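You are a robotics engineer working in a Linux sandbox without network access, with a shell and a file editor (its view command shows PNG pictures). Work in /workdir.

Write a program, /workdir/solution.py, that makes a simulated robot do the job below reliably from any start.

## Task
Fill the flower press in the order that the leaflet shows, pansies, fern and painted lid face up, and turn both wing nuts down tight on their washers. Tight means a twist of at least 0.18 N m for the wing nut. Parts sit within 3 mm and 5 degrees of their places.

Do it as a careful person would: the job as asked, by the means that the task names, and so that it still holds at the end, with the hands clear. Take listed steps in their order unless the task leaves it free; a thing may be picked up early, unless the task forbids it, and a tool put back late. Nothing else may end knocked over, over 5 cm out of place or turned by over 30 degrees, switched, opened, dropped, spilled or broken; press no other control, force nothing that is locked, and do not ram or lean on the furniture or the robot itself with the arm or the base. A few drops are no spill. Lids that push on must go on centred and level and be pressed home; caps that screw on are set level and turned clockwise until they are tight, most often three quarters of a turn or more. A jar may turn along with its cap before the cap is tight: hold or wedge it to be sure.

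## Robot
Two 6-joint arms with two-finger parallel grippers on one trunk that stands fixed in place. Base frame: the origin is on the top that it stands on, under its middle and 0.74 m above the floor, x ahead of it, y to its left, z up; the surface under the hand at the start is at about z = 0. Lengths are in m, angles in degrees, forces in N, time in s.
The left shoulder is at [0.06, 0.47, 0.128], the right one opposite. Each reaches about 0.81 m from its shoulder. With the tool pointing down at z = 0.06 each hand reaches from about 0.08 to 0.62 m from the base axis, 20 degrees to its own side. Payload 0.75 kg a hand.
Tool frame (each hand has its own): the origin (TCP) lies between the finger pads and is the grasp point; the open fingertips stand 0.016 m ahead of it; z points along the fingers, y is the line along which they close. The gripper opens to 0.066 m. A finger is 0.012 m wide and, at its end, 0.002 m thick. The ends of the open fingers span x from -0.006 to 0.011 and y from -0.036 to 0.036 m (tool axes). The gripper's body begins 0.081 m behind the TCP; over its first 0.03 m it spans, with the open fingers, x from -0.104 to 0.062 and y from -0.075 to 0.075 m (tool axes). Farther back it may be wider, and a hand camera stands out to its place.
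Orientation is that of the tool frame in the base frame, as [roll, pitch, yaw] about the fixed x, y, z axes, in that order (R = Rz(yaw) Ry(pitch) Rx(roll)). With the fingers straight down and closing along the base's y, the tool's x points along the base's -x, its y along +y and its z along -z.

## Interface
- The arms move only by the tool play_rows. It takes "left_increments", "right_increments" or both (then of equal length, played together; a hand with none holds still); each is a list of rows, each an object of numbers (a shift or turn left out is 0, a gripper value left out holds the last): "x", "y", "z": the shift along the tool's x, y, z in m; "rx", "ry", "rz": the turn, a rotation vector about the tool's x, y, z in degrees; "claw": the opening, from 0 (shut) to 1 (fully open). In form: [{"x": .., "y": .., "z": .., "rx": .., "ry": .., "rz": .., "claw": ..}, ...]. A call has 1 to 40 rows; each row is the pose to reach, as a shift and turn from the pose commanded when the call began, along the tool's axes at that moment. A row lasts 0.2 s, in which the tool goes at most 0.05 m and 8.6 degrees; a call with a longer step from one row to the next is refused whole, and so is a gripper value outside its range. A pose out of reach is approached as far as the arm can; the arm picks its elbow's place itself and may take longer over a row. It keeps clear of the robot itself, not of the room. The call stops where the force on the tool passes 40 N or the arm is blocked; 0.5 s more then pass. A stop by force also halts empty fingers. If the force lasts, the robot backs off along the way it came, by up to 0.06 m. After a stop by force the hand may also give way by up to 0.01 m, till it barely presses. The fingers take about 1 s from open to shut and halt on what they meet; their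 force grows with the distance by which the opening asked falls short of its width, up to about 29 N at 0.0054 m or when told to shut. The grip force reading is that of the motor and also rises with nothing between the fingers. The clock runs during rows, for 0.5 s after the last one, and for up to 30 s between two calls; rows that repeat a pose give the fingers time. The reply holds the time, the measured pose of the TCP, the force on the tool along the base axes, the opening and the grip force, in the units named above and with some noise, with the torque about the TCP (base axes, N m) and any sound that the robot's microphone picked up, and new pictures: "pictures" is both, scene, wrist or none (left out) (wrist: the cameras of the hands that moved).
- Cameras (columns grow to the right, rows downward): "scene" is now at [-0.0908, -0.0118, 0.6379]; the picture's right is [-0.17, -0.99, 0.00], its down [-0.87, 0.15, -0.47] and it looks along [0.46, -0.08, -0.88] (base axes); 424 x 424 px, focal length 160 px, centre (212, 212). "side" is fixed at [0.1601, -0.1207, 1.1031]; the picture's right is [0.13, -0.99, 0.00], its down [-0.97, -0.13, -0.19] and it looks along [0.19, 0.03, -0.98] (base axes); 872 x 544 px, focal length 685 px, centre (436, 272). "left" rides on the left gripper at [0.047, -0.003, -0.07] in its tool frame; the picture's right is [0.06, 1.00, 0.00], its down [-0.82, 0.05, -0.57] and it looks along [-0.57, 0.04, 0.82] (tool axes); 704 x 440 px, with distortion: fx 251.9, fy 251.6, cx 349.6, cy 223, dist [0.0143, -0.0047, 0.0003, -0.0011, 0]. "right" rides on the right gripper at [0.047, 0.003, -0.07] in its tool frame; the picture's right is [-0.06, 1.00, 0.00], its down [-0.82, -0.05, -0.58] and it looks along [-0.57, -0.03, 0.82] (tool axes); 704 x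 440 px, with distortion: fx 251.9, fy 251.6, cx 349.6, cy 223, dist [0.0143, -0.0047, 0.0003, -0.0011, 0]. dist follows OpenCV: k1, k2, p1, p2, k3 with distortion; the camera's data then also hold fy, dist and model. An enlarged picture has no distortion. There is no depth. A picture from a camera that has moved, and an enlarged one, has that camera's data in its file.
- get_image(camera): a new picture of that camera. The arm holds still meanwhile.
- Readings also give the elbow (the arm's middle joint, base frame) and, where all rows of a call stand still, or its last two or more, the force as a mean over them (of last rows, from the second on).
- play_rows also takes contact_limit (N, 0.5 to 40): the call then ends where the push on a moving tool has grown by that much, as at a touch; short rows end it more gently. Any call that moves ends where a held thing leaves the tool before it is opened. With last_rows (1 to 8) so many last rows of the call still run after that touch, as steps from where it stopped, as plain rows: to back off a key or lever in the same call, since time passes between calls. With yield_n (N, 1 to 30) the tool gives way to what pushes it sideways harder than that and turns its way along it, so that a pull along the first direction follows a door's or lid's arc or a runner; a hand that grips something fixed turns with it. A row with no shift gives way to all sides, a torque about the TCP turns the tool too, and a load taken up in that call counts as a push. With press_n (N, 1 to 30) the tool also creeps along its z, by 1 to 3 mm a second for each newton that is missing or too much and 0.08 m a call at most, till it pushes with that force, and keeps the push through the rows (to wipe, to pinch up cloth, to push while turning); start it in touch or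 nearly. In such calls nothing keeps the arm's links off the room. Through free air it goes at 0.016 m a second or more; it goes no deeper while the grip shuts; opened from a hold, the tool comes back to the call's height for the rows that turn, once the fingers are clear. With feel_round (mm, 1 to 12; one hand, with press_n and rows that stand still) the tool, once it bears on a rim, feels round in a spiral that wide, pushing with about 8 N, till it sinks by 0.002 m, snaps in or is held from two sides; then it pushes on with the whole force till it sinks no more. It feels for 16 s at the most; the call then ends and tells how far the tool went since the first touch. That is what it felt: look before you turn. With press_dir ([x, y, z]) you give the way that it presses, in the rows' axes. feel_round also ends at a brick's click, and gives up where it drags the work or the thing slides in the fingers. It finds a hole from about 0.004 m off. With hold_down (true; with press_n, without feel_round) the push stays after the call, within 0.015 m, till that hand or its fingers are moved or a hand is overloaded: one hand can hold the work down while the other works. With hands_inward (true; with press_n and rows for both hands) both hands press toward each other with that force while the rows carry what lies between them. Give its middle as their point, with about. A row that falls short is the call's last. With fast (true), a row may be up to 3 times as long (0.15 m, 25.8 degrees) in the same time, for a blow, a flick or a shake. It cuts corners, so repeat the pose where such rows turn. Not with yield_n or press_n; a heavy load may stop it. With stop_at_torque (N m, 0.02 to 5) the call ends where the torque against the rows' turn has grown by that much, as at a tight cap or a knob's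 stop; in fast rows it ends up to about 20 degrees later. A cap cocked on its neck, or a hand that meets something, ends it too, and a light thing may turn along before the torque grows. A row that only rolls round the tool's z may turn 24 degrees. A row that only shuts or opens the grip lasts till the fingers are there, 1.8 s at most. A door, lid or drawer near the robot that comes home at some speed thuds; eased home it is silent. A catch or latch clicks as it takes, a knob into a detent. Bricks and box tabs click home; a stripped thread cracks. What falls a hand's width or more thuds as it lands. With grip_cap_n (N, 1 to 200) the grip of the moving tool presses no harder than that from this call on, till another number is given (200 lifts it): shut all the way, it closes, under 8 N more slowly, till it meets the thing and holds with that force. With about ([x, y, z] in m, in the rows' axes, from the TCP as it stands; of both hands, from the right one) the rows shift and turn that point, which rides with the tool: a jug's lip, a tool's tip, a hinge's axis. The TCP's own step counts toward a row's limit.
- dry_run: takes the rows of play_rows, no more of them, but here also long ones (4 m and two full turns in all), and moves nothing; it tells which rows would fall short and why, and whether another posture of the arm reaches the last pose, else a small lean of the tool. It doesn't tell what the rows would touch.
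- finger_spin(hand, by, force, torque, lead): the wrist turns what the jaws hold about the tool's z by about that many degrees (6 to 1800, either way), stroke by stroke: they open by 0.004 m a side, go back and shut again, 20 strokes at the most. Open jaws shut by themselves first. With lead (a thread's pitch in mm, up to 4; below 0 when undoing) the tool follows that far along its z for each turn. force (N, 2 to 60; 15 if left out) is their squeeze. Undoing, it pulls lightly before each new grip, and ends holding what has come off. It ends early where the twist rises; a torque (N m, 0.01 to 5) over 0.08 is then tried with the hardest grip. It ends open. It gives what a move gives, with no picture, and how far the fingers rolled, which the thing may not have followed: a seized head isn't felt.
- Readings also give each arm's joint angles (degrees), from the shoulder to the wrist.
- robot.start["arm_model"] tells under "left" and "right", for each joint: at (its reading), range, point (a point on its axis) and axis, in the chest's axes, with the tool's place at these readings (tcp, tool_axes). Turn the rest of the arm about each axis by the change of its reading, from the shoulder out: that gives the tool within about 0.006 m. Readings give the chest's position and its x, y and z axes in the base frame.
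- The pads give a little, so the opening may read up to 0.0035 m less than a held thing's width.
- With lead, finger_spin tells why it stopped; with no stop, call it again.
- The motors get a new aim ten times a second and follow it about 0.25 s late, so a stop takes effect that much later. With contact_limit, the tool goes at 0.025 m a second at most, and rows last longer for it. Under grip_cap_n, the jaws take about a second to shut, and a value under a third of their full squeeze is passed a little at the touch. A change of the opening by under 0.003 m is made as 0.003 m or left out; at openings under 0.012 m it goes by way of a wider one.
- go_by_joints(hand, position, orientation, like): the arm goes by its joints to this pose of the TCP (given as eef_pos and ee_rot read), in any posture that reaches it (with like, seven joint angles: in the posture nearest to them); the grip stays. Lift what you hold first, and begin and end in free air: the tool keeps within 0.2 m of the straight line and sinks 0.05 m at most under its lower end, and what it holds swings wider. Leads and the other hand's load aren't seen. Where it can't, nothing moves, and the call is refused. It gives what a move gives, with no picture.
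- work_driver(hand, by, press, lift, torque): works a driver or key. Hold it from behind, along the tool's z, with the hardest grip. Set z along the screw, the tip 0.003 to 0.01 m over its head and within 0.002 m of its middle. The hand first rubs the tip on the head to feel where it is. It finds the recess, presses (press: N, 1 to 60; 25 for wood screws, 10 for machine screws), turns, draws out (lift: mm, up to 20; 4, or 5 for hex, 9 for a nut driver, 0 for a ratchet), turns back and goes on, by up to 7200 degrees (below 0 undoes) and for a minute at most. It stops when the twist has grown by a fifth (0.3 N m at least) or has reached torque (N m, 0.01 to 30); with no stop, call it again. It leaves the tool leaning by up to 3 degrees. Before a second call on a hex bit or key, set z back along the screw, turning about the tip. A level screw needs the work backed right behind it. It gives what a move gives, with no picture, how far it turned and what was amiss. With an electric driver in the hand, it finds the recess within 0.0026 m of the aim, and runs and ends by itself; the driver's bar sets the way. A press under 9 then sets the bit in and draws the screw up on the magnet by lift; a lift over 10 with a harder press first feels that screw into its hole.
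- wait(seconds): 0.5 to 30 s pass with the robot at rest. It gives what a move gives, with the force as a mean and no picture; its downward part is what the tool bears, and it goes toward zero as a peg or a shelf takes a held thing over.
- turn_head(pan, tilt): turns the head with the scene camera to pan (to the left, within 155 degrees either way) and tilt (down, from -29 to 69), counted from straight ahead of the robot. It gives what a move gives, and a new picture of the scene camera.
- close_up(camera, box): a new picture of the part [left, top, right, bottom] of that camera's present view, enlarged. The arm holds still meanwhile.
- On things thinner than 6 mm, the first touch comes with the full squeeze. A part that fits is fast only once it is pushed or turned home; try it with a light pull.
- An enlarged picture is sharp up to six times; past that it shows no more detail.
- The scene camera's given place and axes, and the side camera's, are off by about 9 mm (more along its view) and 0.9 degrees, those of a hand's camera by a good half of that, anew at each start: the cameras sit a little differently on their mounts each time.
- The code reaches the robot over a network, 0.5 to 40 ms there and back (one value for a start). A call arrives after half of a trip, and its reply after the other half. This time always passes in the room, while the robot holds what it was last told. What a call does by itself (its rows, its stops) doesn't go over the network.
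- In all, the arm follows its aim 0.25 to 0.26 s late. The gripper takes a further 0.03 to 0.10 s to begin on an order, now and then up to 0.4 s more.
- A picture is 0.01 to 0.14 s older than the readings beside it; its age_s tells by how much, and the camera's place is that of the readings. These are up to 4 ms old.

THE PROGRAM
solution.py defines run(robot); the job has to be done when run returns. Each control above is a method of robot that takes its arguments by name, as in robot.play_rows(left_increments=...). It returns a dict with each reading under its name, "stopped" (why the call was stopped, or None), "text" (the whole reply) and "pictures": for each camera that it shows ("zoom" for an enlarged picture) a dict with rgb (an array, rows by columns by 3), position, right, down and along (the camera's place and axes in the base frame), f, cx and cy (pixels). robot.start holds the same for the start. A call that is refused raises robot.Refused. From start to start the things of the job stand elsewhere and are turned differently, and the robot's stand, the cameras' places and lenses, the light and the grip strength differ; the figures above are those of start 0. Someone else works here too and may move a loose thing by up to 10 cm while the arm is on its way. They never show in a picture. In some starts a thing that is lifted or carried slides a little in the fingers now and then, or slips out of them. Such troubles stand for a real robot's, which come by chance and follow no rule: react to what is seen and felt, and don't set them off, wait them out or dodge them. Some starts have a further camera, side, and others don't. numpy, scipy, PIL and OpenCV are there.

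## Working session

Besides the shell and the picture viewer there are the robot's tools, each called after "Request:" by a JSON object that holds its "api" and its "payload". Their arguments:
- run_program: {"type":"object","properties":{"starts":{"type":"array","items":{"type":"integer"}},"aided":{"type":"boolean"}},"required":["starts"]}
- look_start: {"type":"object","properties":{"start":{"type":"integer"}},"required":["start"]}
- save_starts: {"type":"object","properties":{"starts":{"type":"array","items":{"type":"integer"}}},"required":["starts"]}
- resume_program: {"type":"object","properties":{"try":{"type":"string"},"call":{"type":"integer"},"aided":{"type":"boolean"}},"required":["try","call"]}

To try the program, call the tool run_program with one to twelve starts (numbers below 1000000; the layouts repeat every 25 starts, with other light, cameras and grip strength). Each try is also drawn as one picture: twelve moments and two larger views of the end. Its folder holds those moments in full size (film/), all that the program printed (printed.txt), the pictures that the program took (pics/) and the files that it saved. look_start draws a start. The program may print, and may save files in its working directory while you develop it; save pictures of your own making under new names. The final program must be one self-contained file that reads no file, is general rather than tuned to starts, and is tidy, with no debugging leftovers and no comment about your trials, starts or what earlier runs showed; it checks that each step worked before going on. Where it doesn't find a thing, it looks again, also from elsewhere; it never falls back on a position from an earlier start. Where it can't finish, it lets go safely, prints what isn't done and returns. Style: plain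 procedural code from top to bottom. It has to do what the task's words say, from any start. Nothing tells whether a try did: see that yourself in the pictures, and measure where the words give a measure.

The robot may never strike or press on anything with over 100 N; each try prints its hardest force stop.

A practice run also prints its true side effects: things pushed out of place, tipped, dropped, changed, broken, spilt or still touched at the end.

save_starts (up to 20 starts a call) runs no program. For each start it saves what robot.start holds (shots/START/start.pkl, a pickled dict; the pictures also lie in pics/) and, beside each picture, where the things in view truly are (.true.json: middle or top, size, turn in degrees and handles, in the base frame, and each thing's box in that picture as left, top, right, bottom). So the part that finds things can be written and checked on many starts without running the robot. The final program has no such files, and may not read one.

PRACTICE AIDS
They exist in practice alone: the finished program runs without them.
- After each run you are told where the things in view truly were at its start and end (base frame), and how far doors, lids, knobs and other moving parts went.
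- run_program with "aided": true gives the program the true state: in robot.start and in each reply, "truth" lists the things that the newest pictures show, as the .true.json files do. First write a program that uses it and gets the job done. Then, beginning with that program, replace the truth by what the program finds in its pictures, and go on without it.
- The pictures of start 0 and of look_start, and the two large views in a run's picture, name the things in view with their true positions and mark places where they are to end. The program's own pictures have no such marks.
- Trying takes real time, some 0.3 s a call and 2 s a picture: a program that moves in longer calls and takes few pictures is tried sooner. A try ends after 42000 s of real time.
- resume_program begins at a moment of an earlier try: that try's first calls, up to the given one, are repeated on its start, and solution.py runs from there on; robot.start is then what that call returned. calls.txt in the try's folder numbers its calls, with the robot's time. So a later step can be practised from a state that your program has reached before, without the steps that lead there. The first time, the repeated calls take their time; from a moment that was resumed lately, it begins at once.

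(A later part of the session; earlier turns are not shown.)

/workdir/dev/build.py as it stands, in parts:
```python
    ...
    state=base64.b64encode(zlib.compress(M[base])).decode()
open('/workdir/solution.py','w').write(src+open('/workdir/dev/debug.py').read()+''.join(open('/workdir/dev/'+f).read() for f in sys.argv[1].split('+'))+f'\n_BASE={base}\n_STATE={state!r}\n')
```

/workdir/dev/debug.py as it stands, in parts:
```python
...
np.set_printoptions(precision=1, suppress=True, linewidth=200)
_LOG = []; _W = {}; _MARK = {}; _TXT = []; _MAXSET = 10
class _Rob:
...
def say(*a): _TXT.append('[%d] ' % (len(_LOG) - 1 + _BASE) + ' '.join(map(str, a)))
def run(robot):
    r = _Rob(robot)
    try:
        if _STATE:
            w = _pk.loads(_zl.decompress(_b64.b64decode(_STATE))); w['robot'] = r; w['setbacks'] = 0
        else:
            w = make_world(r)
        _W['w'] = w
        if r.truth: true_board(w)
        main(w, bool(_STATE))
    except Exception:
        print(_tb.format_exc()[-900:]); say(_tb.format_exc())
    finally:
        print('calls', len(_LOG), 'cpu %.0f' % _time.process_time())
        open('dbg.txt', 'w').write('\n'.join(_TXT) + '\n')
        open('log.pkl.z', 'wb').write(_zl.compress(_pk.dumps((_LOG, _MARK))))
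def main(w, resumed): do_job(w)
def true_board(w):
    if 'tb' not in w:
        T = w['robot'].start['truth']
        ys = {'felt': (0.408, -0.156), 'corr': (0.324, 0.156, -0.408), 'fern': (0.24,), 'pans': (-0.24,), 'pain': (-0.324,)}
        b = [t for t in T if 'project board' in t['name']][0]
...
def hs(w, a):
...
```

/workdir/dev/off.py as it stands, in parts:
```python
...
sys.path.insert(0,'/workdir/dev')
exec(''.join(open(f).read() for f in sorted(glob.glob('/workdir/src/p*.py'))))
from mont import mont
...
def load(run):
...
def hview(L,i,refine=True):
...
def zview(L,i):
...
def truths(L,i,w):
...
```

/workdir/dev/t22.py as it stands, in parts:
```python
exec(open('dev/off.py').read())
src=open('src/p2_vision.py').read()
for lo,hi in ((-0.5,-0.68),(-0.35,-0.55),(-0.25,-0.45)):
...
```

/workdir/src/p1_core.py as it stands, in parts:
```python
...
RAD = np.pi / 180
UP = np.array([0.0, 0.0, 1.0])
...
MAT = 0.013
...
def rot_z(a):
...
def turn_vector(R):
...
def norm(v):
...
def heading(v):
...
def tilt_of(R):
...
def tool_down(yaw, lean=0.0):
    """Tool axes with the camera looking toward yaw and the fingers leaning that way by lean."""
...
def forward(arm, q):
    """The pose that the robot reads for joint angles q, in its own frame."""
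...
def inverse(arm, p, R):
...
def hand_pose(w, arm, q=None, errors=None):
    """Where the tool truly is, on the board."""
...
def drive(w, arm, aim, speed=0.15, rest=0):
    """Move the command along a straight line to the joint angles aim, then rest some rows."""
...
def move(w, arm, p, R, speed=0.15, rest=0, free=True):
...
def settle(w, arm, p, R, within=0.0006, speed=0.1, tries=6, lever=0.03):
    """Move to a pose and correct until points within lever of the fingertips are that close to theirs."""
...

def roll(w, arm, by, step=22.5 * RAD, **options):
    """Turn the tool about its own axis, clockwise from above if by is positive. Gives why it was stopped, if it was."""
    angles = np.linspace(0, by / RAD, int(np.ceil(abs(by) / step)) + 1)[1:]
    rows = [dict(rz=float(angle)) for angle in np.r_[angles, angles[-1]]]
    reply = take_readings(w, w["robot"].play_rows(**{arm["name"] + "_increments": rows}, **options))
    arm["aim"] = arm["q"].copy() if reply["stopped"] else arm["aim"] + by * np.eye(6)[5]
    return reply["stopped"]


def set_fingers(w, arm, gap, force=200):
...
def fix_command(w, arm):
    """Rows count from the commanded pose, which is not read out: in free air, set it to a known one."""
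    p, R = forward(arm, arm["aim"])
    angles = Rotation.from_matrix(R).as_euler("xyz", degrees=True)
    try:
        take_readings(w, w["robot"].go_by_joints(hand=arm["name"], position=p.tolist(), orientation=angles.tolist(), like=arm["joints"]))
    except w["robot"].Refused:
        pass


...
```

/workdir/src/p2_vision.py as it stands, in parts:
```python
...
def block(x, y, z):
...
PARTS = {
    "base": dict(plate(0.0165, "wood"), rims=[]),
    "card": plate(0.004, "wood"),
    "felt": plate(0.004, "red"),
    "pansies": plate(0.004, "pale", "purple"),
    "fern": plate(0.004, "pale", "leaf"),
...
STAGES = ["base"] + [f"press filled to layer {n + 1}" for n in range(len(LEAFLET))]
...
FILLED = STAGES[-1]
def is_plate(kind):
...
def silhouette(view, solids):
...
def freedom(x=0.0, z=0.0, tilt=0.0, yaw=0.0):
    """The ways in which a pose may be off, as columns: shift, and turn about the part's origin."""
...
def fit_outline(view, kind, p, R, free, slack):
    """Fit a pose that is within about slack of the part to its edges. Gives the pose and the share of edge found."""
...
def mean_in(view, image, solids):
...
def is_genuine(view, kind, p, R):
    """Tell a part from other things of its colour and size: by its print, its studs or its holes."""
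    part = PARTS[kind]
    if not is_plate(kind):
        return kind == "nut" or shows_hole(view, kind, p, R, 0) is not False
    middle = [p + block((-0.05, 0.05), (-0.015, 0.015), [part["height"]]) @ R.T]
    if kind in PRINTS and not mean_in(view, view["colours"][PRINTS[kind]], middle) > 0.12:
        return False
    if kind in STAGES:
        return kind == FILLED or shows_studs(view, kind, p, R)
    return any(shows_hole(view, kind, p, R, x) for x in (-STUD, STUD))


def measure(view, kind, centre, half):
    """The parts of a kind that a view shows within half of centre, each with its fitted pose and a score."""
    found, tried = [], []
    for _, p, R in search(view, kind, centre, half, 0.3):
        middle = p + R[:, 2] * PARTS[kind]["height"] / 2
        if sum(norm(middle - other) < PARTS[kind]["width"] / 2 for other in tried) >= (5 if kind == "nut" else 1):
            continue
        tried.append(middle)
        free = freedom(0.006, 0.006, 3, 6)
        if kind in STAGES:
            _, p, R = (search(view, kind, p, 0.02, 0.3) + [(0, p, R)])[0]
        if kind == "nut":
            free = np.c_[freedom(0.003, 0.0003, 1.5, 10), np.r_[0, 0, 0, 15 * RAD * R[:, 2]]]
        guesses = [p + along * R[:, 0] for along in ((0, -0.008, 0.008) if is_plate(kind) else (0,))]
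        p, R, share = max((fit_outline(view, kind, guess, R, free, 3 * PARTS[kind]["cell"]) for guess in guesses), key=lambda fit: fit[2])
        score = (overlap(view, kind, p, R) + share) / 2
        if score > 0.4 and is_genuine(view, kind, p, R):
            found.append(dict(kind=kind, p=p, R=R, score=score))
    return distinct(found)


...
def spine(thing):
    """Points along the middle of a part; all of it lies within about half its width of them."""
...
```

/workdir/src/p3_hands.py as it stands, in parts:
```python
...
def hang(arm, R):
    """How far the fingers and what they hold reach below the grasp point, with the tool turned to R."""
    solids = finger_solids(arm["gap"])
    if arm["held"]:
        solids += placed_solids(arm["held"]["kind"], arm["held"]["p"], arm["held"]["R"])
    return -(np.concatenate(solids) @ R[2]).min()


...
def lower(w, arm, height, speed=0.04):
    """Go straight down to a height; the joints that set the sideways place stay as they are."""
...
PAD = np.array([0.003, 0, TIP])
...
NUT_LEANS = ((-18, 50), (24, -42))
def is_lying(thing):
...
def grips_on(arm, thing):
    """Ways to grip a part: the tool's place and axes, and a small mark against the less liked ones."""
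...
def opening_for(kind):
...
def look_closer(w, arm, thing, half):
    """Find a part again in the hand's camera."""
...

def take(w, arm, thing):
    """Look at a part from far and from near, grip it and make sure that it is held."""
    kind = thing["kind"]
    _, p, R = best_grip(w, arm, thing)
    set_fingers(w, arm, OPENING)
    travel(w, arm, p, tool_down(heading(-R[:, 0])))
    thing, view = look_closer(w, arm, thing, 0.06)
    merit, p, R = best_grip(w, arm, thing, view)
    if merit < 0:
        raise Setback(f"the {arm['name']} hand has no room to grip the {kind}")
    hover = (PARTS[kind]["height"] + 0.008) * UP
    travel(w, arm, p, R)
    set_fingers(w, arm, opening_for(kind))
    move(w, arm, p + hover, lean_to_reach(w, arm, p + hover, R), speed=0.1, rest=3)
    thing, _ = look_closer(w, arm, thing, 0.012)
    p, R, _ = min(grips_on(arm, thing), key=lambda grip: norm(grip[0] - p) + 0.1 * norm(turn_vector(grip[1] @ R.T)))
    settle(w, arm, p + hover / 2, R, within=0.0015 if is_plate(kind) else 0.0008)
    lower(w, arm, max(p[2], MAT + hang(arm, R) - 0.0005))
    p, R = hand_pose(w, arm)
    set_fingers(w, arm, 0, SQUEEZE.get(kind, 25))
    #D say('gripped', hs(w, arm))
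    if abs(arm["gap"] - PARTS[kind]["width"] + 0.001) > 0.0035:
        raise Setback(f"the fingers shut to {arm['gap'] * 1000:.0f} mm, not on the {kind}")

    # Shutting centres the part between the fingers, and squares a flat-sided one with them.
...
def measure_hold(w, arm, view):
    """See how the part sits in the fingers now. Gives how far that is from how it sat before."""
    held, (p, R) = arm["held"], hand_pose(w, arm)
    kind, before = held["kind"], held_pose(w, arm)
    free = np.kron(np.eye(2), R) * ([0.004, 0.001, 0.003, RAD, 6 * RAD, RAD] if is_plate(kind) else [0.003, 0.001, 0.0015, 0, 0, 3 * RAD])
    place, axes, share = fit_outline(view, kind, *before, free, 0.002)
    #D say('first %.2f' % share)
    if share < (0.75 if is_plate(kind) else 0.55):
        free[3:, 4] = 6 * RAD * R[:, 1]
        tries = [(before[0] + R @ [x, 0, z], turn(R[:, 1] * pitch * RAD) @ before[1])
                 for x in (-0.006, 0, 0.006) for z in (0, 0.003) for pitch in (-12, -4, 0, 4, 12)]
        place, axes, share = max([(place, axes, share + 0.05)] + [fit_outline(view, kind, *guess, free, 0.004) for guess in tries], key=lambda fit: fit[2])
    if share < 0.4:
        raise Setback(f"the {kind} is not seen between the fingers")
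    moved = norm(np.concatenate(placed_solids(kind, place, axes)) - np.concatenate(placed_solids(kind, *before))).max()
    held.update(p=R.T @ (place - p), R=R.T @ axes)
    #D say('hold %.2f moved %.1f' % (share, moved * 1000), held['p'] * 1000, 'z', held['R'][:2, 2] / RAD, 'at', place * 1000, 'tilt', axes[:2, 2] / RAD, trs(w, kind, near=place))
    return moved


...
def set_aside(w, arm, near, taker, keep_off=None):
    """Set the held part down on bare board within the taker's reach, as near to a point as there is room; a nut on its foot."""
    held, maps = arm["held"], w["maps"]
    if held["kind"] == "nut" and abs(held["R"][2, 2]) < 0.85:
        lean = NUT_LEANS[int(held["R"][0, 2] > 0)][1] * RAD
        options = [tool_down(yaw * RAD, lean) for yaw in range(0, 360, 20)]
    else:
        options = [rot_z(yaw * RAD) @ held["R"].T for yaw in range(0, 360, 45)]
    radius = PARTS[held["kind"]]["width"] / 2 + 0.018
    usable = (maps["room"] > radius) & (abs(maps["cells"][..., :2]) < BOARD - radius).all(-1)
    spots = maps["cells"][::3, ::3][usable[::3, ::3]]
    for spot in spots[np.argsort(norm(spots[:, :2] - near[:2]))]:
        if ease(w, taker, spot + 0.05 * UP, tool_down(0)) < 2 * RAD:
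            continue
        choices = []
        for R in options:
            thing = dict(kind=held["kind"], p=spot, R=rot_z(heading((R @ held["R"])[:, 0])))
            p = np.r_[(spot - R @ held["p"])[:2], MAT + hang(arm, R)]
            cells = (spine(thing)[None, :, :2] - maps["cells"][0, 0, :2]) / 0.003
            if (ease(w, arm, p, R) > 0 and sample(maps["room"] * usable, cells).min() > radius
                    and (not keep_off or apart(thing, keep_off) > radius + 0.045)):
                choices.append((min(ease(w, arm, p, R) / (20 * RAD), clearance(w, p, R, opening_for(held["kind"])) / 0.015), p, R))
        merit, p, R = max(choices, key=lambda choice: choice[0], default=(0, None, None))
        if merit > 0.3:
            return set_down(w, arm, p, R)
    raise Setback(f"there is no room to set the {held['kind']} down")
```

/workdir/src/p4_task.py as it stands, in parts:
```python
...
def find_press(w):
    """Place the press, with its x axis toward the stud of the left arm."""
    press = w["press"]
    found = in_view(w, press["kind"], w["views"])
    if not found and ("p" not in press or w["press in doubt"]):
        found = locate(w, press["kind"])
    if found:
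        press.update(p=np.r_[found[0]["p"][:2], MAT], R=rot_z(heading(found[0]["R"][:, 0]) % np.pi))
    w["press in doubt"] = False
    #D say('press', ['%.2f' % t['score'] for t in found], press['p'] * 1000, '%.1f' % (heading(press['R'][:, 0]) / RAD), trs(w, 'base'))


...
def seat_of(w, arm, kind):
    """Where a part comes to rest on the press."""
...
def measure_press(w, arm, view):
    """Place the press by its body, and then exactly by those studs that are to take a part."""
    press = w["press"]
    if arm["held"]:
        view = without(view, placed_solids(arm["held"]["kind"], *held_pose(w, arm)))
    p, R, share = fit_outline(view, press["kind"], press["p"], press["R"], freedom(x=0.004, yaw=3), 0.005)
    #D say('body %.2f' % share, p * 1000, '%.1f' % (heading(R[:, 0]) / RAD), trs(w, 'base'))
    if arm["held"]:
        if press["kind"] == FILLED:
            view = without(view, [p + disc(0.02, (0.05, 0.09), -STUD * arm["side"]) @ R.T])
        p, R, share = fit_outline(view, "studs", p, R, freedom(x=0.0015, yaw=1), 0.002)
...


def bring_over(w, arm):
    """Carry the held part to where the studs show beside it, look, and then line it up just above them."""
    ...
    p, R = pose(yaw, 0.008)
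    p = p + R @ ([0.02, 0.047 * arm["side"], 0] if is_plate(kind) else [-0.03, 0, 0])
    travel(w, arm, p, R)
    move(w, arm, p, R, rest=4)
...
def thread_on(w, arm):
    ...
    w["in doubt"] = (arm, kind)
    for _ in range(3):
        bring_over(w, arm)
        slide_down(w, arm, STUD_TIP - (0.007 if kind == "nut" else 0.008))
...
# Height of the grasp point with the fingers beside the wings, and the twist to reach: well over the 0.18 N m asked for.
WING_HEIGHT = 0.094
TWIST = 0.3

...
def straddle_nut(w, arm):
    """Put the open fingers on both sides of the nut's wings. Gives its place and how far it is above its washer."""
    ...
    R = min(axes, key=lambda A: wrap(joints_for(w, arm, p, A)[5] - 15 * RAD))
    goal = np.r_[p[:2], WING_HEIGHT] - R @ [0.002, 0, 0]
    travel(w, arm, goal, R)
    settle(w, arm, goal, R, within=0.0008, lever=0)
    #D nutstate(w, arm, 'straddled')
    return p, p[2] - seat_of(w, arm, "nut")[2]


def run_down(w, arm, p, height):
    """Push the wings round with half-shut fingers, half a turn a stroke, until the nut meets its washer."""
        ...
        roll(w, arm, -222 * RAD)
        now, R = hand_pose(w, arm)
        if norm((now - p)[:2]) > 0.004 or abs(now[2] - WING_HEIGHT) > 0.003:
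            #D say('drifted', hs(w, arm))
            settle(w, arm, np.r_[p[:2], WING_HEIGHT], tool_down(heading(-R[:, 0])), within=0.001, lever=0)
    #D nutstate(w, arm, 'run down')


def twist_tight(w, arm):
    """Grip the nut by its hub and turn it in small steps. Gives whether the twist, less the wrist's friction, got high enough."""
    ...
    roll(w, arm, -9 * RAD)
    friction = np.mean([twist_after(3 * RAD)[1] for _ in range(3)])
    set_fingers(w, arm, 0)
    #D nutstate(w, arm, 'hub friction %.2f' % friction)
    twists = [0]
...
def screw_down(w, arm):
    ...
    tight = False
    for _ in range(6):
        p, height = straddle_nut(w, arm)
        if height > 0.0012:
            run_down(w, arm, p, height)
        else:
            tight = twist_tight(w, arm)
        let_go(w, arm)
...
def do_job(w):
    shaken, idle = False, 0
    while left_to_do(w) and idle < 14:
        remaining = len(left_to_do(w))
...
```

```bash
cd /workdir && cat > dev/ed.py <<'E'
def sub(path, a, b):
    path='/workdir/src/'+{1:'p1_core',2:'p2_vision',3:'p3_hands',4:'p4_task'}[path]+'.py'
    s=open(path).read(); assert s.count(a)==1,(path,a,s.count(a)); open(path,'w').write(s.replace(a,b))
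E
python3 - <<'E'
exec(open('/workdir/dev/ed.py').read())
sub(1,'''def roll(w, arm, by''','''def nudge(w, arm, shift):
    """Shift the command itself, for joints that friction is not holding back any further."""
    p, R = forward(arm, arm["aim"])
    drive(w, arm, inverse(arm, p + w["board"][1] @ shift, R), 0.04, rest=3)


def roll(w, arm, by''')
sub(3,'''        p, R = forward(arm, arm["aim"])
        drive(w, arm, inverse(arm, p - short * UP, R), speed, rest=3)
''','''        nudge(w, arm, -short * UP)
''')
sub(2,'''        guesses = [p + along * R[:, 0] for along in ((0, -0.008, 0.008) if is_plate(kind) else (0,))]
''','''        guesses = [p, p - 0.008 * R[:, 0], p + 0.008 * R[:, 0]] if is_plate(kind) else around(p, 0.0015)
''')
sub(2,'''def measure(view, kind, centre, half):''','''def around(p, by):
    return [p + by * np.array(way) for way in ([0, 0, 0], [1, 0, 0], [-1, 0, 0], [0, 1, 0], [0, -1, 0])]


def measure(view, kind, centre, half):''')
sub(2,'''(5 if kind == "nut" else 1)''','''(4 if kind == "nut" else 1)''')
sub(3,'''def take(w, arm, thing):''','''def level_wings(w, arm, nut, R):
    """Press both wings of a lying nut down until they are level, so that both tips come well between the pads."""
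    corner = min(PAD + [[-0.005, 0, 0], [0.005, 0, 0]], key=lambda point: point @ R[2])
    p = nut["p"] + 0.007 * nut["R"][:, 2] - R @ corner
    set_fingers(w, arm, 0.02)
    settle(w, arm, p + 0.012 * UP, R, within=0.0008)
    lower(w, arm, p[2] + 0.001)
    #D say('levelled', hs(w, arm))
    move(w, arm, p + 0.02 * UP, R, rest=3)
    set_fingers(w, arm, opening_for("nut"))


def take(w, arm, thing):''')
sub(3,'''    thing, _ = look_closer(w, arm, thing, 0.012)
    p, R, _ = min(grips_on(arm, thing), key=lambda grip: norm(grip[0] - p) + 0.1 * norm(turn_vector(grip[1] @ R.T)))
''','''    for tries_left in (2, 1, 0):
        thing, _ = look_closer(w, arm, thing, 0.012)
        p, R, _ = min(grips_on(arm, thing), key=lambda grip: norm(grip[0] - p) + 0.1 * norm(turn_vector(grip[1] @ R.T)))
        if not (tries_left and is_lying(thing) and abs(thing["R"][2, 1]) > np.sin(9 * RAD)):
            break
        level_wings(w, arm, thing, R)
''')
sub(3,'''        lean = NUT_LEANS[int(held["R"][0, 2] > 0)][1] * RAD
        options = [tool_down(yaw * RAD, lean) for yaw in range(0, 360, 20)]
''','''        leans = np.linspace(0, NUT_LEANS[int(held["R"][0, 2] > 0)][1] * RAD, 26)
        tilts = np.array([tilt_of(tool_down(0, lean) @ held["R"]) for lean in leans])
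        lean = leans[-1] if tilts[-1] < 36 * RAD else leans[abs(tilts - 87 * RAD).argmin()]
        options = [tool_down(yaw * RAD, lean) for yaw in range(0, 360, 20)]
''')
sub(3,'''as near to a point as there is room; a nut on its foot."""''','''as near to a point as there is room.

    A nut is stood on its foot; if the hand cannot turn it that far at once, it is laid on its side for a second go.
    """''')
sub(4,'''    if found:
        press.update(p=np.r_[found[0]["p"][:2], MAT], R=rot_z(heading(found[0]["R"][:, 0]) % np.pi))
''','''    if found:
        seen = dict(press, p=np.r_[found[0]["p"][:2], MAT], R=rot_z(heading(found[0]["R"][:, 0]) % np.pi))
        if "p" not in press or w["press in doubt"] or norm(spine(seen) - spine(press)).max() > 0.008:
            press.update(seen)
''')
sub(4,'''    p, R, share = fit_outline(view, press["kind"], press["p"], press["R"], freedom(x=0.004, yaw=3), 0.005)
''','''    fits = [fit_outline(view, press["kind"], guess, press["R"], freedom(x=0.004, yaw=3), 0.004) for guess in around(press["p"], 0.005)]
    p, R, share = max(fits, key=lambda fit: fit[2])
''')
sub(4,'''    if arm["held"]:
        if press["kind"] == FILLED:''','''    if arm["held"] and share > 0.5:
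        if press["kind"] == FILLED:''')
sub(4,'''    if share < 0.4:
        w["press in doubt"]''','''    if share < 0.5:
        w["press in doubt"]''')
sub(4,'''    p = p + R @ ([0.02, 0.047 * arm["side"], 0] if is_plate(kind) else [-0.03, 0, 0])
''','''    p = p + R @ dict(washer=[-0.03, 0, 0], nut=[0.04, 0, 0]).get(kind, [0.02, 0.047 * arm["side"], 0])
''')
sub(4,'''    for _ in range(3):
        bring_over(w, arm)''','''    for _ in range(3 if is_plate(kind) else 1):
        bring_over(w, arm)''')
sub(4,'''    return p, p[2] - seat_of(w, arm, "nut")[2]


def run_down(w, arm, p, height):''','''    return goal, p[2] - seat_of(w, arm, "nut")[2]


def stay_at(w, arm, goal):
    """Rolling shakes the arm's joints free of their friction, and the hand then creeps; lead it back."""
    miss = goal - hand_pose(w, arm)[0]
    if norm(miss) > 0.002:
        #D say('drifted', miss * 1000)
        nudge(w, arm, miss)


def run_down(w, arm, goal, height):''')
sub(4,'''        now, R = hand_pose(w, arm)
        if norm((now - p)[:2]) > 0.004 or abs(now[2] - WING_HEIGHT) > 0.003:
            #D say('drifted', hs(w, arm))
            settle(w, arm, np.r_[p[:2], WING_HEIGHT], tool_down(heading(-R[:, 0])), within=0.001, lever=0)
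''','''        stay_at(w, arm, goal)
''')
sub(4,'''    goal = np.r_[p[:2], WING_HEIGHT] - R @ [0.002, 0, 0]
''','''    goal = np.r_[p[:2], WING_HEIGHT] - R @ [0.001, 0, 0]
''')
sub(4,'''def twist_tight(w, arm):''','''def twist_tight(w, arm, goal):''')
sub(4,'''for _ in range(3)])
    set_fingers(w, arm, 0)''','''for _ in range(3)])
    stay_at(w, arm, goal)
    set_fingers(w, arm, 0)''')
sub(4,'''    for _ in range(6):
        p, height = straddle_nut(w, arm)
        if height > 0.0012:
            run_down(w, arm, p, height)
        else:
            tight = twist_tight(w, arm)''','''    for _ in range(8):
        goal, height = straddle_nut(w, arm)
        if height > 0.001:
            run_down(w, arm, goal, height)
        else:
            tight = twist_tight(w, arm, goal)''')
sub(4,'WING_HEIGHT = 0.094\nTWIST = 0.3','WING_HEIGHT = 0.0945\nTWIST = 0.3')
sub(4,'idle < 14','idle < 24')
E
cat > dev/t25.py <<'E'
exec(open('dev/off.py').read())
# mean colour likeness inside true plates, head and hand pictures
from collections import defaultdict
D=defaultdict(list)
for run in sys.argv[1:]:
    L=load(run); seen=0
    for i,e in enumerate(L):
        if not e[2]['pictures'] or not e[4] or 'tb' not in e[4]: continue
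        if e[0]=='close_up' and 'survey' in e[3] and seen<2: v=zview(L,i); w=e[4]; cam='head'; seen+=1
        elif e[0]=='get_image' and 'look_closer' in e[3] and 'add_layer' in e[3]: w,arm,v=hview(L,i,False); cam=arm['name']
        else: continue
        for n,c,yaw,tilt in truths(L,i,w):
            k={'corr':'card','felt':'felt','fern':'fern','pans':'pansies','pain':'lid'}.get(n[:4])
            if k and abs(c[0]-0.02)<0.05 and c[2]<0.03:
                S=[c+block((-0.06,0.06),(-0.02,0.02),[PARTS[k]['height']/2])@rot_z(yaw).T]
                ins=silhouette(v,S)&v['seen']
                if ins.sum()>1500: D[(k,run,cam)].append([v['colours'][q][ins].mean() for q in ('wood','pale','leaf','purple','red','teal','petal')])
print('wood pale leaf purple red teal petal')
for k in sorted(D):
    if k[0] in ('card','fern','pansies'): print(k,np.round(np.min(D[k],0).astype(float),2).tolist(),np.round(np.max(D[k],0).astype(float),2).tolist())
E
python3 dev/t25.py 027_start4 027_start9 027_start0; python3 dev/build.py m0.py
```

```text
wood pale leaf purple red teal petal
('card', '027_start0', 'head') [1.0, 0.0, 0.0, 0.0, 0.0, 0.0, 0.01] [1.0, 0.0, 0.0, 0.0, 0.0, 0.0, 0.03]
('card', '027_start4', 'head') [1.0, 0.0, 0.0, 0.0, 0.0, 0.0, 0.01] [1.0, 0.0, 0.0, 0.0, 0.0, 0.0, 0.07]
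('card', '027_start4', 'left') [1.0, 0.0, 0.0, 0.0, 0.0, 0.0, 0.0] [1.0, 0.0, 0.0, 0.0, 0.0, 0.0, 0.48]
('card', '027_start4', 'right') [1.0, 0.0, 0.0, 0.0, 0.0, 0.0, 0.26] [1.0, 0.0, 0.0, 0.0, 0.0, 0.0, 0.66]
('card', '027_start9', 'head') [1.0, 0.0, 0.0, 0.0, 0.0, 0.0, 0.01] [1.0, 0.0, 0.0, 0.0, 0.0, 0.0, 0.1]
('card', '027_start9', 'left') [1.0, 0.0, 0.0, 0.0, 0.0, 0.0, 0.0] [1.0, 0.0, 0.0, 0.0, 0.0, 0.0, 0.57]
('card', '027_start9', 'right') [0.8, 0.0, 0.0, 0.0, 0.0, 0.0, 0.1] [1.0, 0.0, 0.0, 0.0, 0.0, 0.0, 0.53]
('fern', '027_start0', 'head') [0.09, 0.69, 0.41, 0.0, 0.0, 0.0, 0.35] [0.09, 0.69, 0.41, 0.0, 0.0, 0.0, 0.35]
('fern', '027_start4', 'head') [0.26, 0.69, 0.4, 0.0, 0.0, 0.0, 0.31] [0.26, 0.69, 0.4, 0.0, 0.0, 0.0, 0.31]
('fern', '027_start4', 'left') [0.32, 0.68, 0.21, 0.0, 0.0, 0.0, 0.41] [0.42, 0.86, 0.39, 0.0, 0.0, 0.0, 0.61]
('fern', '027_start9', 'head') [0.31, 0.68, 0.42, 0.0, 0.0, 0.0, 0.38] [0.31, 0.68, 0.42, 0.0, 0.0, 0.0, 0.38]
('fern', '027_start9', 'left') [0.27, 0.68, 0.23, 0.0, 0.0, 0.0, 0.42] [0.45, 0.93, 0.4, 0.0, 0.0, 0.0, 0.61]
('pansies', '027_start0', 'head') [0.02, 0.59, 0.01, 0.22, 0.0, 0.0, 0.68] [0.02, 0.59, 0.01, 0.22, 0.0, 0.0, 0.68]
('pansies', '027_start4', 'head') [0.03, 0.59, 0.02, 0.22, 0.0, 0.0, 0.68] [0.03, 0.59, 0.02, 0.22, 0.0, 0.0, 0.68]
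('pansies', '027_start4', 'right') [0.01, 0.59, 0.05, 0.31, 0.0, 0.0, 0.71] [0.01, 0.6, 0.06, 0.34, 0.0, 0.0, 0.74]
('pansies', '027_start9', 'head') [0.03, 0.59, 0.02, 0.23, 0.0, 0.0, 0.69] [0.03, 0.59, 0.02, 0.23, 0.0, 0.0, 0.69]
('pansies', '027_start9', 'right') [0.01, 0.57, 0.05, 0.3, 0.0, 0.0, 0.68] [0.01, 0.6, 0.06, 0.32, 0.0, 0.0, 0.73]
```

```bash
cd /workdir && python3 - <<'E'
exec(open('/workdir/dev/ed.py').read())
sub(2,'''    if kind in STAGES:
        return kind == FILLED''','''    if kind in ("card", "felt") and mean_in(view, view["colours"]["pale"], middle) > 0.3:
        return False
    if kind in STAGES:
        return kind == FILLED''')
E
sed -i 's/_MAXSET = 10/_MAXSET = 12/' dev/debug.py
python3 - <<'E'
s=open('/workdir/dev/debug.py').read()
s=s.replace("def main(w, resumed): do_job(w)","""def main(w, resumed): do_job(w)
_print = print
def print(*a):
    if not str(a[0]).startswith(('Setback', 'Not done')): _print(*a)
    elif str(a[0]).startswith('Not done') and not _W.get('nd'): _W['nd'] = 1; _print(*a)""")
s=s.replace("print('calls', len(_LOG), 'cpu %.0f' % _time.process_time())","print('calls', len(_LOG), 'cpu %.0f' % _time.process_time(), 'setbacks', _W['w'].get('setbacks', 0))")
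open('/workdir/dev/debug.py','w').write(s)
E
python3 dev/build.py m0.py
```

```text
(no output)
```

Request:
{"api": "run_program", "payload": {"starts": [0,9,1,2,3,5], "aided": true}}

```text
start 0: the program ran to its end; ended at 1673 s after 908 calls; force stops 0; side effects: none; picture: runs/028_start0/film.png
truly, at the start (base frame, m): flower press base middle [0.438, -0.142, 0.05], turned 125.0 degrees; corrugated card middle [0.398, 0.015, 0.023], turned -180.0 degrees; pansy blotter middle [0.398, -0.381, 0.023], turned -180.0 degrees; felt pad middle [0.398, -0.297, 0.023], turned -180.0 degrees; corrugated card middle [0.398, 0.183, 0.023], turned -180.0 degrees; fern blotter middle [0.398, 0.099, 0.023], turned -180.0 degrees; felt pad middle [0.397, 0.267, 0.023], turned -180.0 degrees; corrugated card middle [0.399, -0.549, 0.023], turned -180.0 degrees; painted press lid middle [0.398, -0.465, 0.027], turned -180.0 degrees; thick washer middle [0.308, -0.046, 0.023], turned 90.0 degrees; thick washer middle [0.308, -0.236, 0.023], turned 90.0 degrees; wing nut middle [0.257, -0.189, 0.02], turned -97.0 degrees; wing nut middle [0.251, -0.259, 0.02], turned 125.0 degrees; flower press project board middle [0.378, -0.141, 0.011], turned -90.0 degrees
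truly, at the end (base frame, m): flower press base middle [0.231, -0.001, 0.05], turned 87.0 degrees; corrugated card middle [0.231, -0.001, 0.032], turned 87.0 degrees; pansy blotter middle [0.231, -0.001, 0.036], turned -93.0 degrees; felt pad middle [0.231, -0.001, 0.04], turned -93.0 degrees; corrugated card middle [0.231, -0.002, 0.044], turned -93.0 degrees; fern blotter middle [0.231, -0.002, 0.048], turned -93.0 degrees; felt pad middle [0.232, 0.0, 0.052], turned 87.0 degrees; corrugated card middle [0.231, -0.002, 0.056], turned -93.0 degrees; painted press lid middle [0.231, 0.0, 0.064], turned -93.0 degrees; thick washer middle [0.234, 0.079, 0.071], turned 14.0 degrees; thick washer middle [0.227, -0.081, 0.071], turned 177.0 degrees; wing nut middle [0.235, 0.079, 0.083], turned 85.0 degrees; wing nut middle [0.228, -0.081, 0.083], turned 56.0 degrees; dress form middle [0.65, 0.62, 0.424], turned to -0.0 degrees (shut 0.0, open 360.0)
truly, parts that move: dress form turns from 0 (shut) to 360 (open) degrees: -0 at the start, -0 to -0 on the way, -0 at the end
calls 909 cpu 212 setbacks 3

start 9: the program ran to its end; ended at 1949 s after 1134 calls; force stops 0; side effects: none; picture: runs/028_start9/film.png
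truly, at the start (base frame, m): flower press base middle [0.378, -0.039, 0.05], turned -161.0 degrees; corrugated card middle [0.39, 0.117, 0.023], turned -179.0 degrees; pansy blotter middle [0.395, -0.279, 0.023], turned -179.0 degrees; felt pad middle [0.394, -0.195, 0.023], turned -179.0 degrees; corrugated card middle [0.388, 0.285, 0.023], turned -179.0 degrees; fern blotter middle [0.389, 0.201, 0.023], turned -179.0 degrees; felt pad middle [0.387, 0.369, 0.023], turned -179.0 degrees; corrugated card middle [0.398, -0.447, 0.023], turned -179.0 degrees; painted press lid middle [0.396, -0.363, 0.027], turned -179.0 degrees; thick washer middle [0.301, 0.055, 0.023], turned 91.0 degrees; thick washer middle [0.304, -0.135, 0.023], turned 91.0 degrees; wing nut middle [0.224, -0.111, 0.02], turned 38.0 degrees; wing nut middle [0.259, -0.371, 0.02], turned -57.0 degrees; flower press project board middle [0.372, -0.039, 0.011], turned -89.0 degrees; flower press leaflet middle [0.716, 0.0, 0.133], turned -97.0 degrees; yellow baby t-shirt middle [0.709, -0.363, 0.036], its own corners (two of the hem, then the upper outer ends) [[0.686, -0.325, 0.005], [0.765, -0.326, 0.006], [0.704, -0.453, 0.005], [0.634, -0.332, 0.006]], the middle of its top edge [0.656, -0.379, 0.01], 23% lying open
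truly, at the end (base frame, m): flower press base middle [0.225, -0.015, 0.05], turned -89.0 degrees; corrugated card middle [0.224, -0.015, 0.032], turned 91.0 degrees; pansy blotter middle [0.224, -0.015, 0.036], turned -89.0 degrees; felt pad middle [0.224, -0.017, 0.04], turned -89.0 degrees; corrugated card middle [0.224, -0.017, 0.044], turned 91.0 degrees; fern blotter middle [0.224, -0.017, 0.048], turned -89.0 degrees; felt pad middle [0.224, -0.017, 0.052], turned 91.0 degrees; corrugated card middle [0.224, -0.016, 0.056], turned -89.0 degrees; painted press lid middle [0.224, -0.015, 0.064], turned -89.0 degrees; thick washer middle [0.223, 0.064, 0.071], turned 0.0 degrees; thick washer middle [0.225, -0.096, 0.071], turned 172.0 degrees; wing nut middle [0.223, 0.064, 0.083], turned 116.0 degrees; wing nut middle [0.248, -0.24, 0.023], turned 93.0 degrees
Not done: put on the right wing nut.
calls 1135 cpu 263 setbacks 12

start 1: the program ran to its end; ended at 1721 s after 946 calls; force stops 0; side effects: none; picture: runs/028_start1/film.png
truly, at the start (base frame, m): flower press base middle [0.471, -0.064, 0.05], turned -35.0 degrees; corrugated card middle [0.395, 0.066, 0.023], turned -180.0 degrees; pansy blotter middle [0.395, -0.33, 0.023], turned -180.0 degrees; felt pad middle [0.395, -0.246, 0.023], turned -180.0 degrees; corrugated card middle [0.395, 0.234, 0.023], turned -180.0 degrees; fern blotter middle [0.395, 0.15, 0.023], turned -180.0 degrees; felt pad middle [0.395, 0.318, 0.023], turned -180.0 degrees; corrugated card middle [0.395, -0.498, 0.023], turned -180.0 degrees; painted press lid middle [0.395, -0.414, 0.027], turned -180.0 degrees; thick washer middle [0.305, 0.005, 0.023], turned 90.0 degrees;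 thick washer middle [0.305, -0.185, 0.023], turned 90.0 degrees; wing nut middle [0.235, -0.296, 0.02], turned -39.0 degrees; wing nut middle [0.246, -0.011, 0.02], turned 86.0 degrees; flower press project board middle [0.375, -0.09, 0.011], turned -90.0 degrees
truly, at the end (base frame, m): flower press base middle [0.229, -0.017, 0.05], turned -90.0 degrees; corrugated card middle [0.228, -0.017, 0.032], turned 90.0 degrees; pansy blotter middle [0.228, -0.016, 0.036], turned -90.0 degrees; felt pad middle [0.228, -0.017, 0.04], turned -90.0 degrees; corrugated card middle [0.229, -0.018, 0.044], turned 89.0 degrees; fern blotter middle [0.23, -0.016, 0.048], turned -90.0 degrees; felt pad middle [0.23, -0.016, 0.051], turned -90.0 degrees; corrugated card middle [0.23, -0.018, 0.055], turned -90.0 degrees; painted press lid middle [0.228, -0.018, 0.063], turned -90.0 degrees; thick washer middle [0.23, 0.063, 0.071], turned 1.0 degrees; thick washer middle [0.227, -0.082, 0.08], turned 105.0 degrees; wing nut middle [0.246, -0.231, 0.023], turned -20.0 degrees; wing nut middle [0.258, 0.164, 0.023], turned 62.0 degrees; dress form middle [0.65, 0.62, 0.424], turned to -0.0 degrees (shut 0.0, open 360.0)
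truly, parts that move: dress form turns from 0 (shut) to 360 (open) degrees: -0 at the start, -0 to -0 on the way, -0 at the end
Not done: put on the right washer.
calls 947 cpu 232 setbacks 12

start 2: the program ran to its end; ended at 1581 s after 911 calls; force stops 0; side effects: none; picture: runs/028_start2/film.png
truly, at the start (base frame, m): flower press base middle [0.449, -0.039, 0.05], turned -166.0 degrees; corrugated card middle [0.377, 0.061, 0.023], turned 180.0 degrees; pansy blotter middle [0.376, -0.335, 0.023], turned 180.0 degrees; felt pad middle [0.376, -0.251, 0.023], turned 180.0 degrees; corrugated card middle [0.377, 0.229, 0.023], turned 180.0 degrees; fern blotter middle [0.377, 0.145, 0.023], turned 180.0 degrees; felt pad middle [0.377, 0.313, 0.023], turned 180.0 degrees; corrugated card middle [0.376, -0.503, 0.023], turned 180.0 degrees; painted press lid middle [0.376, -0.419, 0.027], turned 180.0 degrees; thick washer middle [0.287, 0.0, 0.023], turned 90.0 degrees; thick washer middle [0.287, -0.19, 0.023], turned 90.0 degrees; wing nut middle [0.265, -0.087, 0.02], turned -151.0 degrees; wing nut middle [0.224, -0.244, 0.02], turned 71.0 degrees; flower press project board middle [0.357, -0.095, 0.011], turned -90.0 degrees; flower press leaflet middle [0.69, -0.091, 0.133], turned -95.0 degrees; red cloth weight middle [0.663, 0.238, 0.05], turned 90.0 degrees
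truly, at the end (base frame, m): flower press base middle [0.212, 0.03, 0.05], turned -91.0 degrees; corrugated card middle [0.212, 0.03, 0.032], turned 89.0 degrees; pansy blotter middle [0.212, 0.031, 0.036], turned -91.0 degrees; felt pad middle [0.212, 0.029, 0.04], turned -91.0 degrees; corrugated card middle [0.212, 0.03, 0.044], turned 89.0 degrees; fern blotter middle [0.212, 0.03, 0.048], turned -91.0 degrees; felt pad middle [0.212, 0.029, 0.052], turned 89.0 degrees; corrugated card middle [0.213, 0.031, 0.056], turned -91.0 degrees; painted press lid middle [0.213, 0.029, 0.064], turned -91.0 degrees; thick washer middle [0.214, 0.11, 0.071], turned -2.0 degrees; thick washer middle [0.21, -0.051, 0.071], turned 177.0 degrees; wing nut middle [0.214, 0.11, 0.083], turned -131.0 degrees; wing nut middle [0.21, -0.05, 0.083], turned -103.0 degrees; dress form middle [0.65, 0.62, 0.424], turned to -0.0 degrees (shut 0.0, open 360.0)
truly, parts that move: dress form turns from 0 (shut) to 360 (open) degrees: -0 at the start, -0 to -0 on the way, -0 at the end
calls 912 cpu 167 setbacks 3

start 3: the program ran to its end; ended at 920 s after 506 calls; force stops 0; side effects: none; picture: runs/028_start3/film.png
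truly, at the start (base frame, m): flower press base middle [0.456, -0.03, 0.05], turned 15.0 degrees; corrugated card middle [0.397, 0.065, 0.023], turned -180.0 degrees; pansy blotter middle [0.398, -0.331, 0.023], turned -180.0 degrees; felt pad middle [0.398, -0.247, 0.023], turned -180.0 degrees; corrugated card middle [0.397, 0.233, 0.023], turned -180.0 degrees; fern blotter middle [0.397, 0.149, 0.023], turned -180.0 degrees; felt pad middle [0.397, 0.317, 0.023], turned -180.0 degrees; corrugated card middle [0.398, -0.499, 0.023], turned -180.0 degrees; painted press lid middle [0.398, -0.415, 0.027], turned -180.0 degrees; thick washer middle [0.307, 0.004, 0.023], turned 90.0 degrees; thick washer middle [0.308, -0.186, 0.023], turned 90.0 degrees; wing nut middle [0.253, 0.196, 0.02], turned 13.0 degrees; wing nut middle [0.215, 0.007, 0.02], turned -131.0 degrees; flower press project board middle [0.377, -0.091, 0.011], turned -90.0 degrees; red cloth weight middle [0.663, 0.238, 0.05], turned 90.0 degrees; flower press leaflet middle [0.727, -0.108, 0.133], turned -90.0 degrees
truly, at the end (base frame, m): flower press base middle [0.228, 0.008, 0.05], turned 92.0 degrees; corrugated card middle [0.228, 0.008, 0.032], turned 91.0 degrees; pansy blotter middle [0.228, 0.009, 0.036], turned -89.0 degrees; felt pad middle [0.228, 0.009, 0.04], turned -89.0 degrees; corrugated card middle [0.228, 0.008, 0.044], turned 91.0 degrees; fern blotter middle [0.236, 0.003, 0.073], turned -90.0 degrees; felt pad middle [0.397, 0.317, 0.023], turned -180.0 degrees; corrugated card middle [0.398, -0.499, 0.023], turned -180.0 degrees; painted press lid middle [0.398, -0.415, 0.027], turned -180.0 degrees; thick washer middle [0.307, 0.004, 0.023], turned 90.0 degrees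; thick washer middle [0.308, -0.186, 0.023], turned 90.0 degrees; wing nut middle [0.247, 0.225, 0.023], turned 110.0 degrees; wing nut middle [0.249, -0.217, 0.023], turned 110.0 degrees; dress form middle [0.65, 0.62, 0.424], turned to -0.0 degrees (shut 0.0, open 360.0)
truly, parts that move: dress form turns from 0 (shut) to 360 (open) degrees: -0 at the start, -0 to -0 on the way, -0 at the end
Not done: put on layer 5 (fern).
calls 507 cpu 194 setbacks 12

start 5: the program ran to its end; ended at 1475 s after 807 calls; force stops 0; side effects: none; picture: runs/028_start5/film.png
truly, at the start (base frame, m): flower press base middle [0.469, -0.065, 0.05], turned -28.0 degrees; corrugated card middle [0.389, 0.061, 0.023], turned 179.0 degrees; pansy blotter middle [0.383, -0.335, 0.023], turned 179.0 degrees; felt pad middle [0.384, -0.251, 0.023], turned 179.0 degrees; corrugated card middle [0.391, 0.229, 0.023], turned 179.0 degrees; fern blotter middle [0.39, 0.145, 0.023], turned 179.0 degrees; felt pad middle [0.392, 0.313, 0.023], turned 179.0 degrees; corrugated card middle [0.38, -0.503, 0.023], turned 179.0 degrees; painted press lid middle [0.382, -0.419, 0.027], turned 179.0 degrees; thick washer middle [0.298, 0.001, 0.023], turned 89.0 degrees; thick washer middle [0.295, -0.189, 0.023], turned 89.0 degrees; wing nut middle [0.216, -0.03, 0.02], turned 40.0 degrees; wing nut middle [0.199, -0.18, 0.02], turned -83.0 degrees; flower press project board middle [0.366, -0.095, 0.011], turned -91.0 degrees; red cloth weight middle [0.663, 0.238, 0.05], turned 90.0 degrees; flower press leaflet middle [0.696, -0.084, 0.133], turned -87.0 degrees
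truly, at the end (base frame, m): flower press base middle [0.22, 0.001, 0.05], turned -93.0 degrees; corrugated card middle [0.22, 0.001, 0.032], turned 87.0 degrees; pansy blotter middle [0.22, 0.001, 0.036], turned -93.0 degrees; felt pad middle [0.22, 0.001, 0.04], turned -93.0 degrees; corrugated card middle [0.22, 0.0, 0.044], turned 87.0 degrees; fern blotter middle [0.22, 0.001, 0.048], turned -93.0 degrees; felt pad middle [0.22, 0.001, 0.052], turned -93.0 degrees; corrugated card middle [0.222, 0.001, 0.056], turned -93.0 degrees; painted press lid middle [0.22, 0.001, 0.064], turned -93.0 degrees; thick washer middle [0.225, 0.081, 0.071], turned -1.0 degrees; thick washer middle [0.217, -0.079, 0.071], turned 174.0 degrees; wing nut middle [0.224, 0.08, 0.083], turned 92.0 degrees; wing nut middle [0.216, -0.079, 0.083], turned 174.0 degrees; dress form middle [0.65, 0.62, 0.424], turned to -0.0 degrees (shut 0.0, open 360.0)
truly, parts that move: dress form turns from 0 (shut) to 360 (open) degrees: -0 at the start, -0 to -0 on the way, -0 at the end
calls 808 cpu 188 setbacks 1
```

```bash
cd /workdir && for d in runs/028_*; do echo "== $d"; grep -E 'SETBACK|SOUND|Traceback|twisted|not tight' $d/dbg.txt | cut -c1-150; done
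```

```text
== runs/028_start0
[43] SETBACK the hand's camera does not show the nut where it was seen before
[530] SETBACK the washer is not seen between the fingers
[757] twisted [0.0, 0.08, 0.07, 0.13, 0.09, 0.15, 0.11, 0.18, 0.17, 0.23, 0.22, 0.23, 0.31, 0.26, 0.29, 0.29, 0.35, 0.41] l p[-143.2  219.8   91.6] ya
[769] SETBACK neither hand can grip the nut where it lies
[898] twisted [0.0, 0.03, 0.02, 0.16, 0.21, 0.25, 0.26, 0.32, 0.34] r p[-150.2   59.7   92.2] yaw30.4 z[-0.1 -0.6] gap12.2 gf28.9 F[-3.6 -6.8  0.8] T[
== runs/028_start1
[46] SETBACK the fingers shut to 16 mm, not on the nut
[94] SETBACK the right arm was stopped: stopped in row 5 (right hand): the held thing left the tool; the commanded pose is now the measured one
[140] SETBACK the left arm was stopped: stopped in row 5 (left hand): the held thing left the tool; the commanded pose is now the measured one
[220] SETBACK the left arm was stopped: stopped in row 4 (left hand): the held thing left the tool; the commanded pose is now the measured one
[689] SETBACK the washer is not seen between the fingers
[702] SETBACK the washer is not seen in its place on the press
[745] SETBACK the hand's camera does not show the washer where it was seen before
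[784] SETBACK neither hand can grip the washer where it lies
[824] SETBACK the hand's camera does not show the washer where it was seen before
[867] SETBACK the hand's camera does not show the washer where it was seen before
[906] SETBACK no camera shows the washer
[942] SETBACK no camera shows the washer
== runs/028_start2
[56] SETBACK the left arm was stopped: stopped in row 5 (left hand): the held thing left the tool; the commanded pose is now the measured one
[100] SETBACK the right arm was stopped: stopped in row 4 (right hand): the held thing left the tool; the commanded pose is now the measured one
[513] SETBACK neither hand can grip the washer where it lies
[691] twisted [0.0, 0.03, -0.03, 0.27, 0.32, 0.36] l p[-141.2  204.3   93.2] yaw17.3 z[-0.1  0.3] gap12.6 gf32.9 F[-1.4  6.2 -0.6] T[-0.23, -0.03, 0.3
[838] not tight [0.0, 0.01, 0.03, -0.02, 0.02, -0.0, 0.04, 0.06, 0.09, 0.04, 0.05, 0.01, 0.02, 0.05, 0.07, 0.03, 0.04, 0.01, 0.08, 0.01, 0.09, 0.02, 0
[875] not tight [0.0, 0.09, 0.1, 0.07, 0.06, 0.09, 0.09, -0.06, 0.11, 0.05, 0.06, 0.18, 0.2, 0.23, 0.2, 0.25, 0.25, 0.33, 0.27] r p[-145.6   43.    97
[901] twisted [0.0, 0.05, 0.06, 0.31, 0.3, 0.36, 0.3, 0.37, 0.38] r p[-146.2   45.7   93.8] yaw43.1 z[ 0.  -0.5] gap12.8 gf33.3 F[-3.3 -9.7  0.2] T[0.
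== runs/028_start3
[103] SETBACK the left arm was stopped: stopped in row 4 (left hand): the held thing left the tool; the commanded pose is now the measured one
[157] SETBACK the left arm was stopped: stopped in row 4 (left hand): the held thing left the tool; the commanded pose is now the measured one
[445] SETBACK the left arm was stopped: stopped in row 8 (left hand): the held thing left the tool; the commanded pose is now the measured one
[454] SETBACK the left arm does not reach [ 0.2 -0.1  0.1]
[460] SETBACK the left arm does not reach [ 0.2 -0.1  0.1]
[466] SETBACK the left arm does not reach [ 0.2 -0.1  0.1]
[472] SETBACK the left arm does not reach [ 0.2 -0.1  0.1]
[478] SETBACK the left arm does not reach [ 0.2 -0.1  0.1]
[484] SETBACK the left arm does not reach [ 0.2 -0.1  0.1]
[490] SETBACK the left arm does not reach [ 0.2 -0.1  0.1]
[496] SETBACK the left arm does not reach [ 0.2 -0.1  0.1]
[502] SETBACK the left arm does not reach [ 0.2 -0.1  0.1]
== runs/028_start5
[650] twisted [0.0, 0.02, -0.03, 0.17, 0.15, 0.2, 0.26, 0.28, 0.31, 0.33] l p[-144.   174.6   91.3] yaw-113.1 z[0.1 0.5] gap12.2 gf30.8 F[ 0.1 -1.   1
[662] SETBACK neither hand can grip the nut where it lies
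[797] twisted [0.0, -0.01, 0.07, 0.16, 0.15, 0.25, 0.23, 0.31, 0.28, 0.29, 0.33, 0.35] r p[-150.5   13.4   92.6] yaw-31.7 z[ 0.1 -0.8] gap12.2 gf30.9 
== runs/028_start9
[56] SETBACK the right arm was stopped: stopped in row 7 (right hand): the held thing left the tool; the commanded pose is now the measured one
[299] SETBACK the left arm was stopped: stopped in row 7 (left hand): the held thing left the tool; the commanded pose is now the measured one
[312] SETBACK the card is not seen in its place on the press
[407] SETBACK the hand's camera does not show the press where it was
[511] SETBACK the hand's camera does not show the press where it was
[544] SETBACK the hand's camera does not show the press where it was
[587] SETBACK the hand's camera does not show the press where it was
[622] SETBACK the hand's camera does not show the press where it was
[657] SETBACK the hand's camera does not show the press where it was
[699] SETBACK the hand's camera does not show the press where it was
[1057] twisted [0.0, 0.08, 0.01, 0.25, 0.27, 0.31, 0.33] l p[-147.8  105.9   91.8] yaw-90.5 z[-0.   0.1] gap12.0 gf33.0 F[-2.3  4.1  0.5] T[-0.2, 0.03
[1088] SETBACK the hand's camera does not show the press where it was
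[1121] SETBACK the hand's camera does not show the press where it was
```

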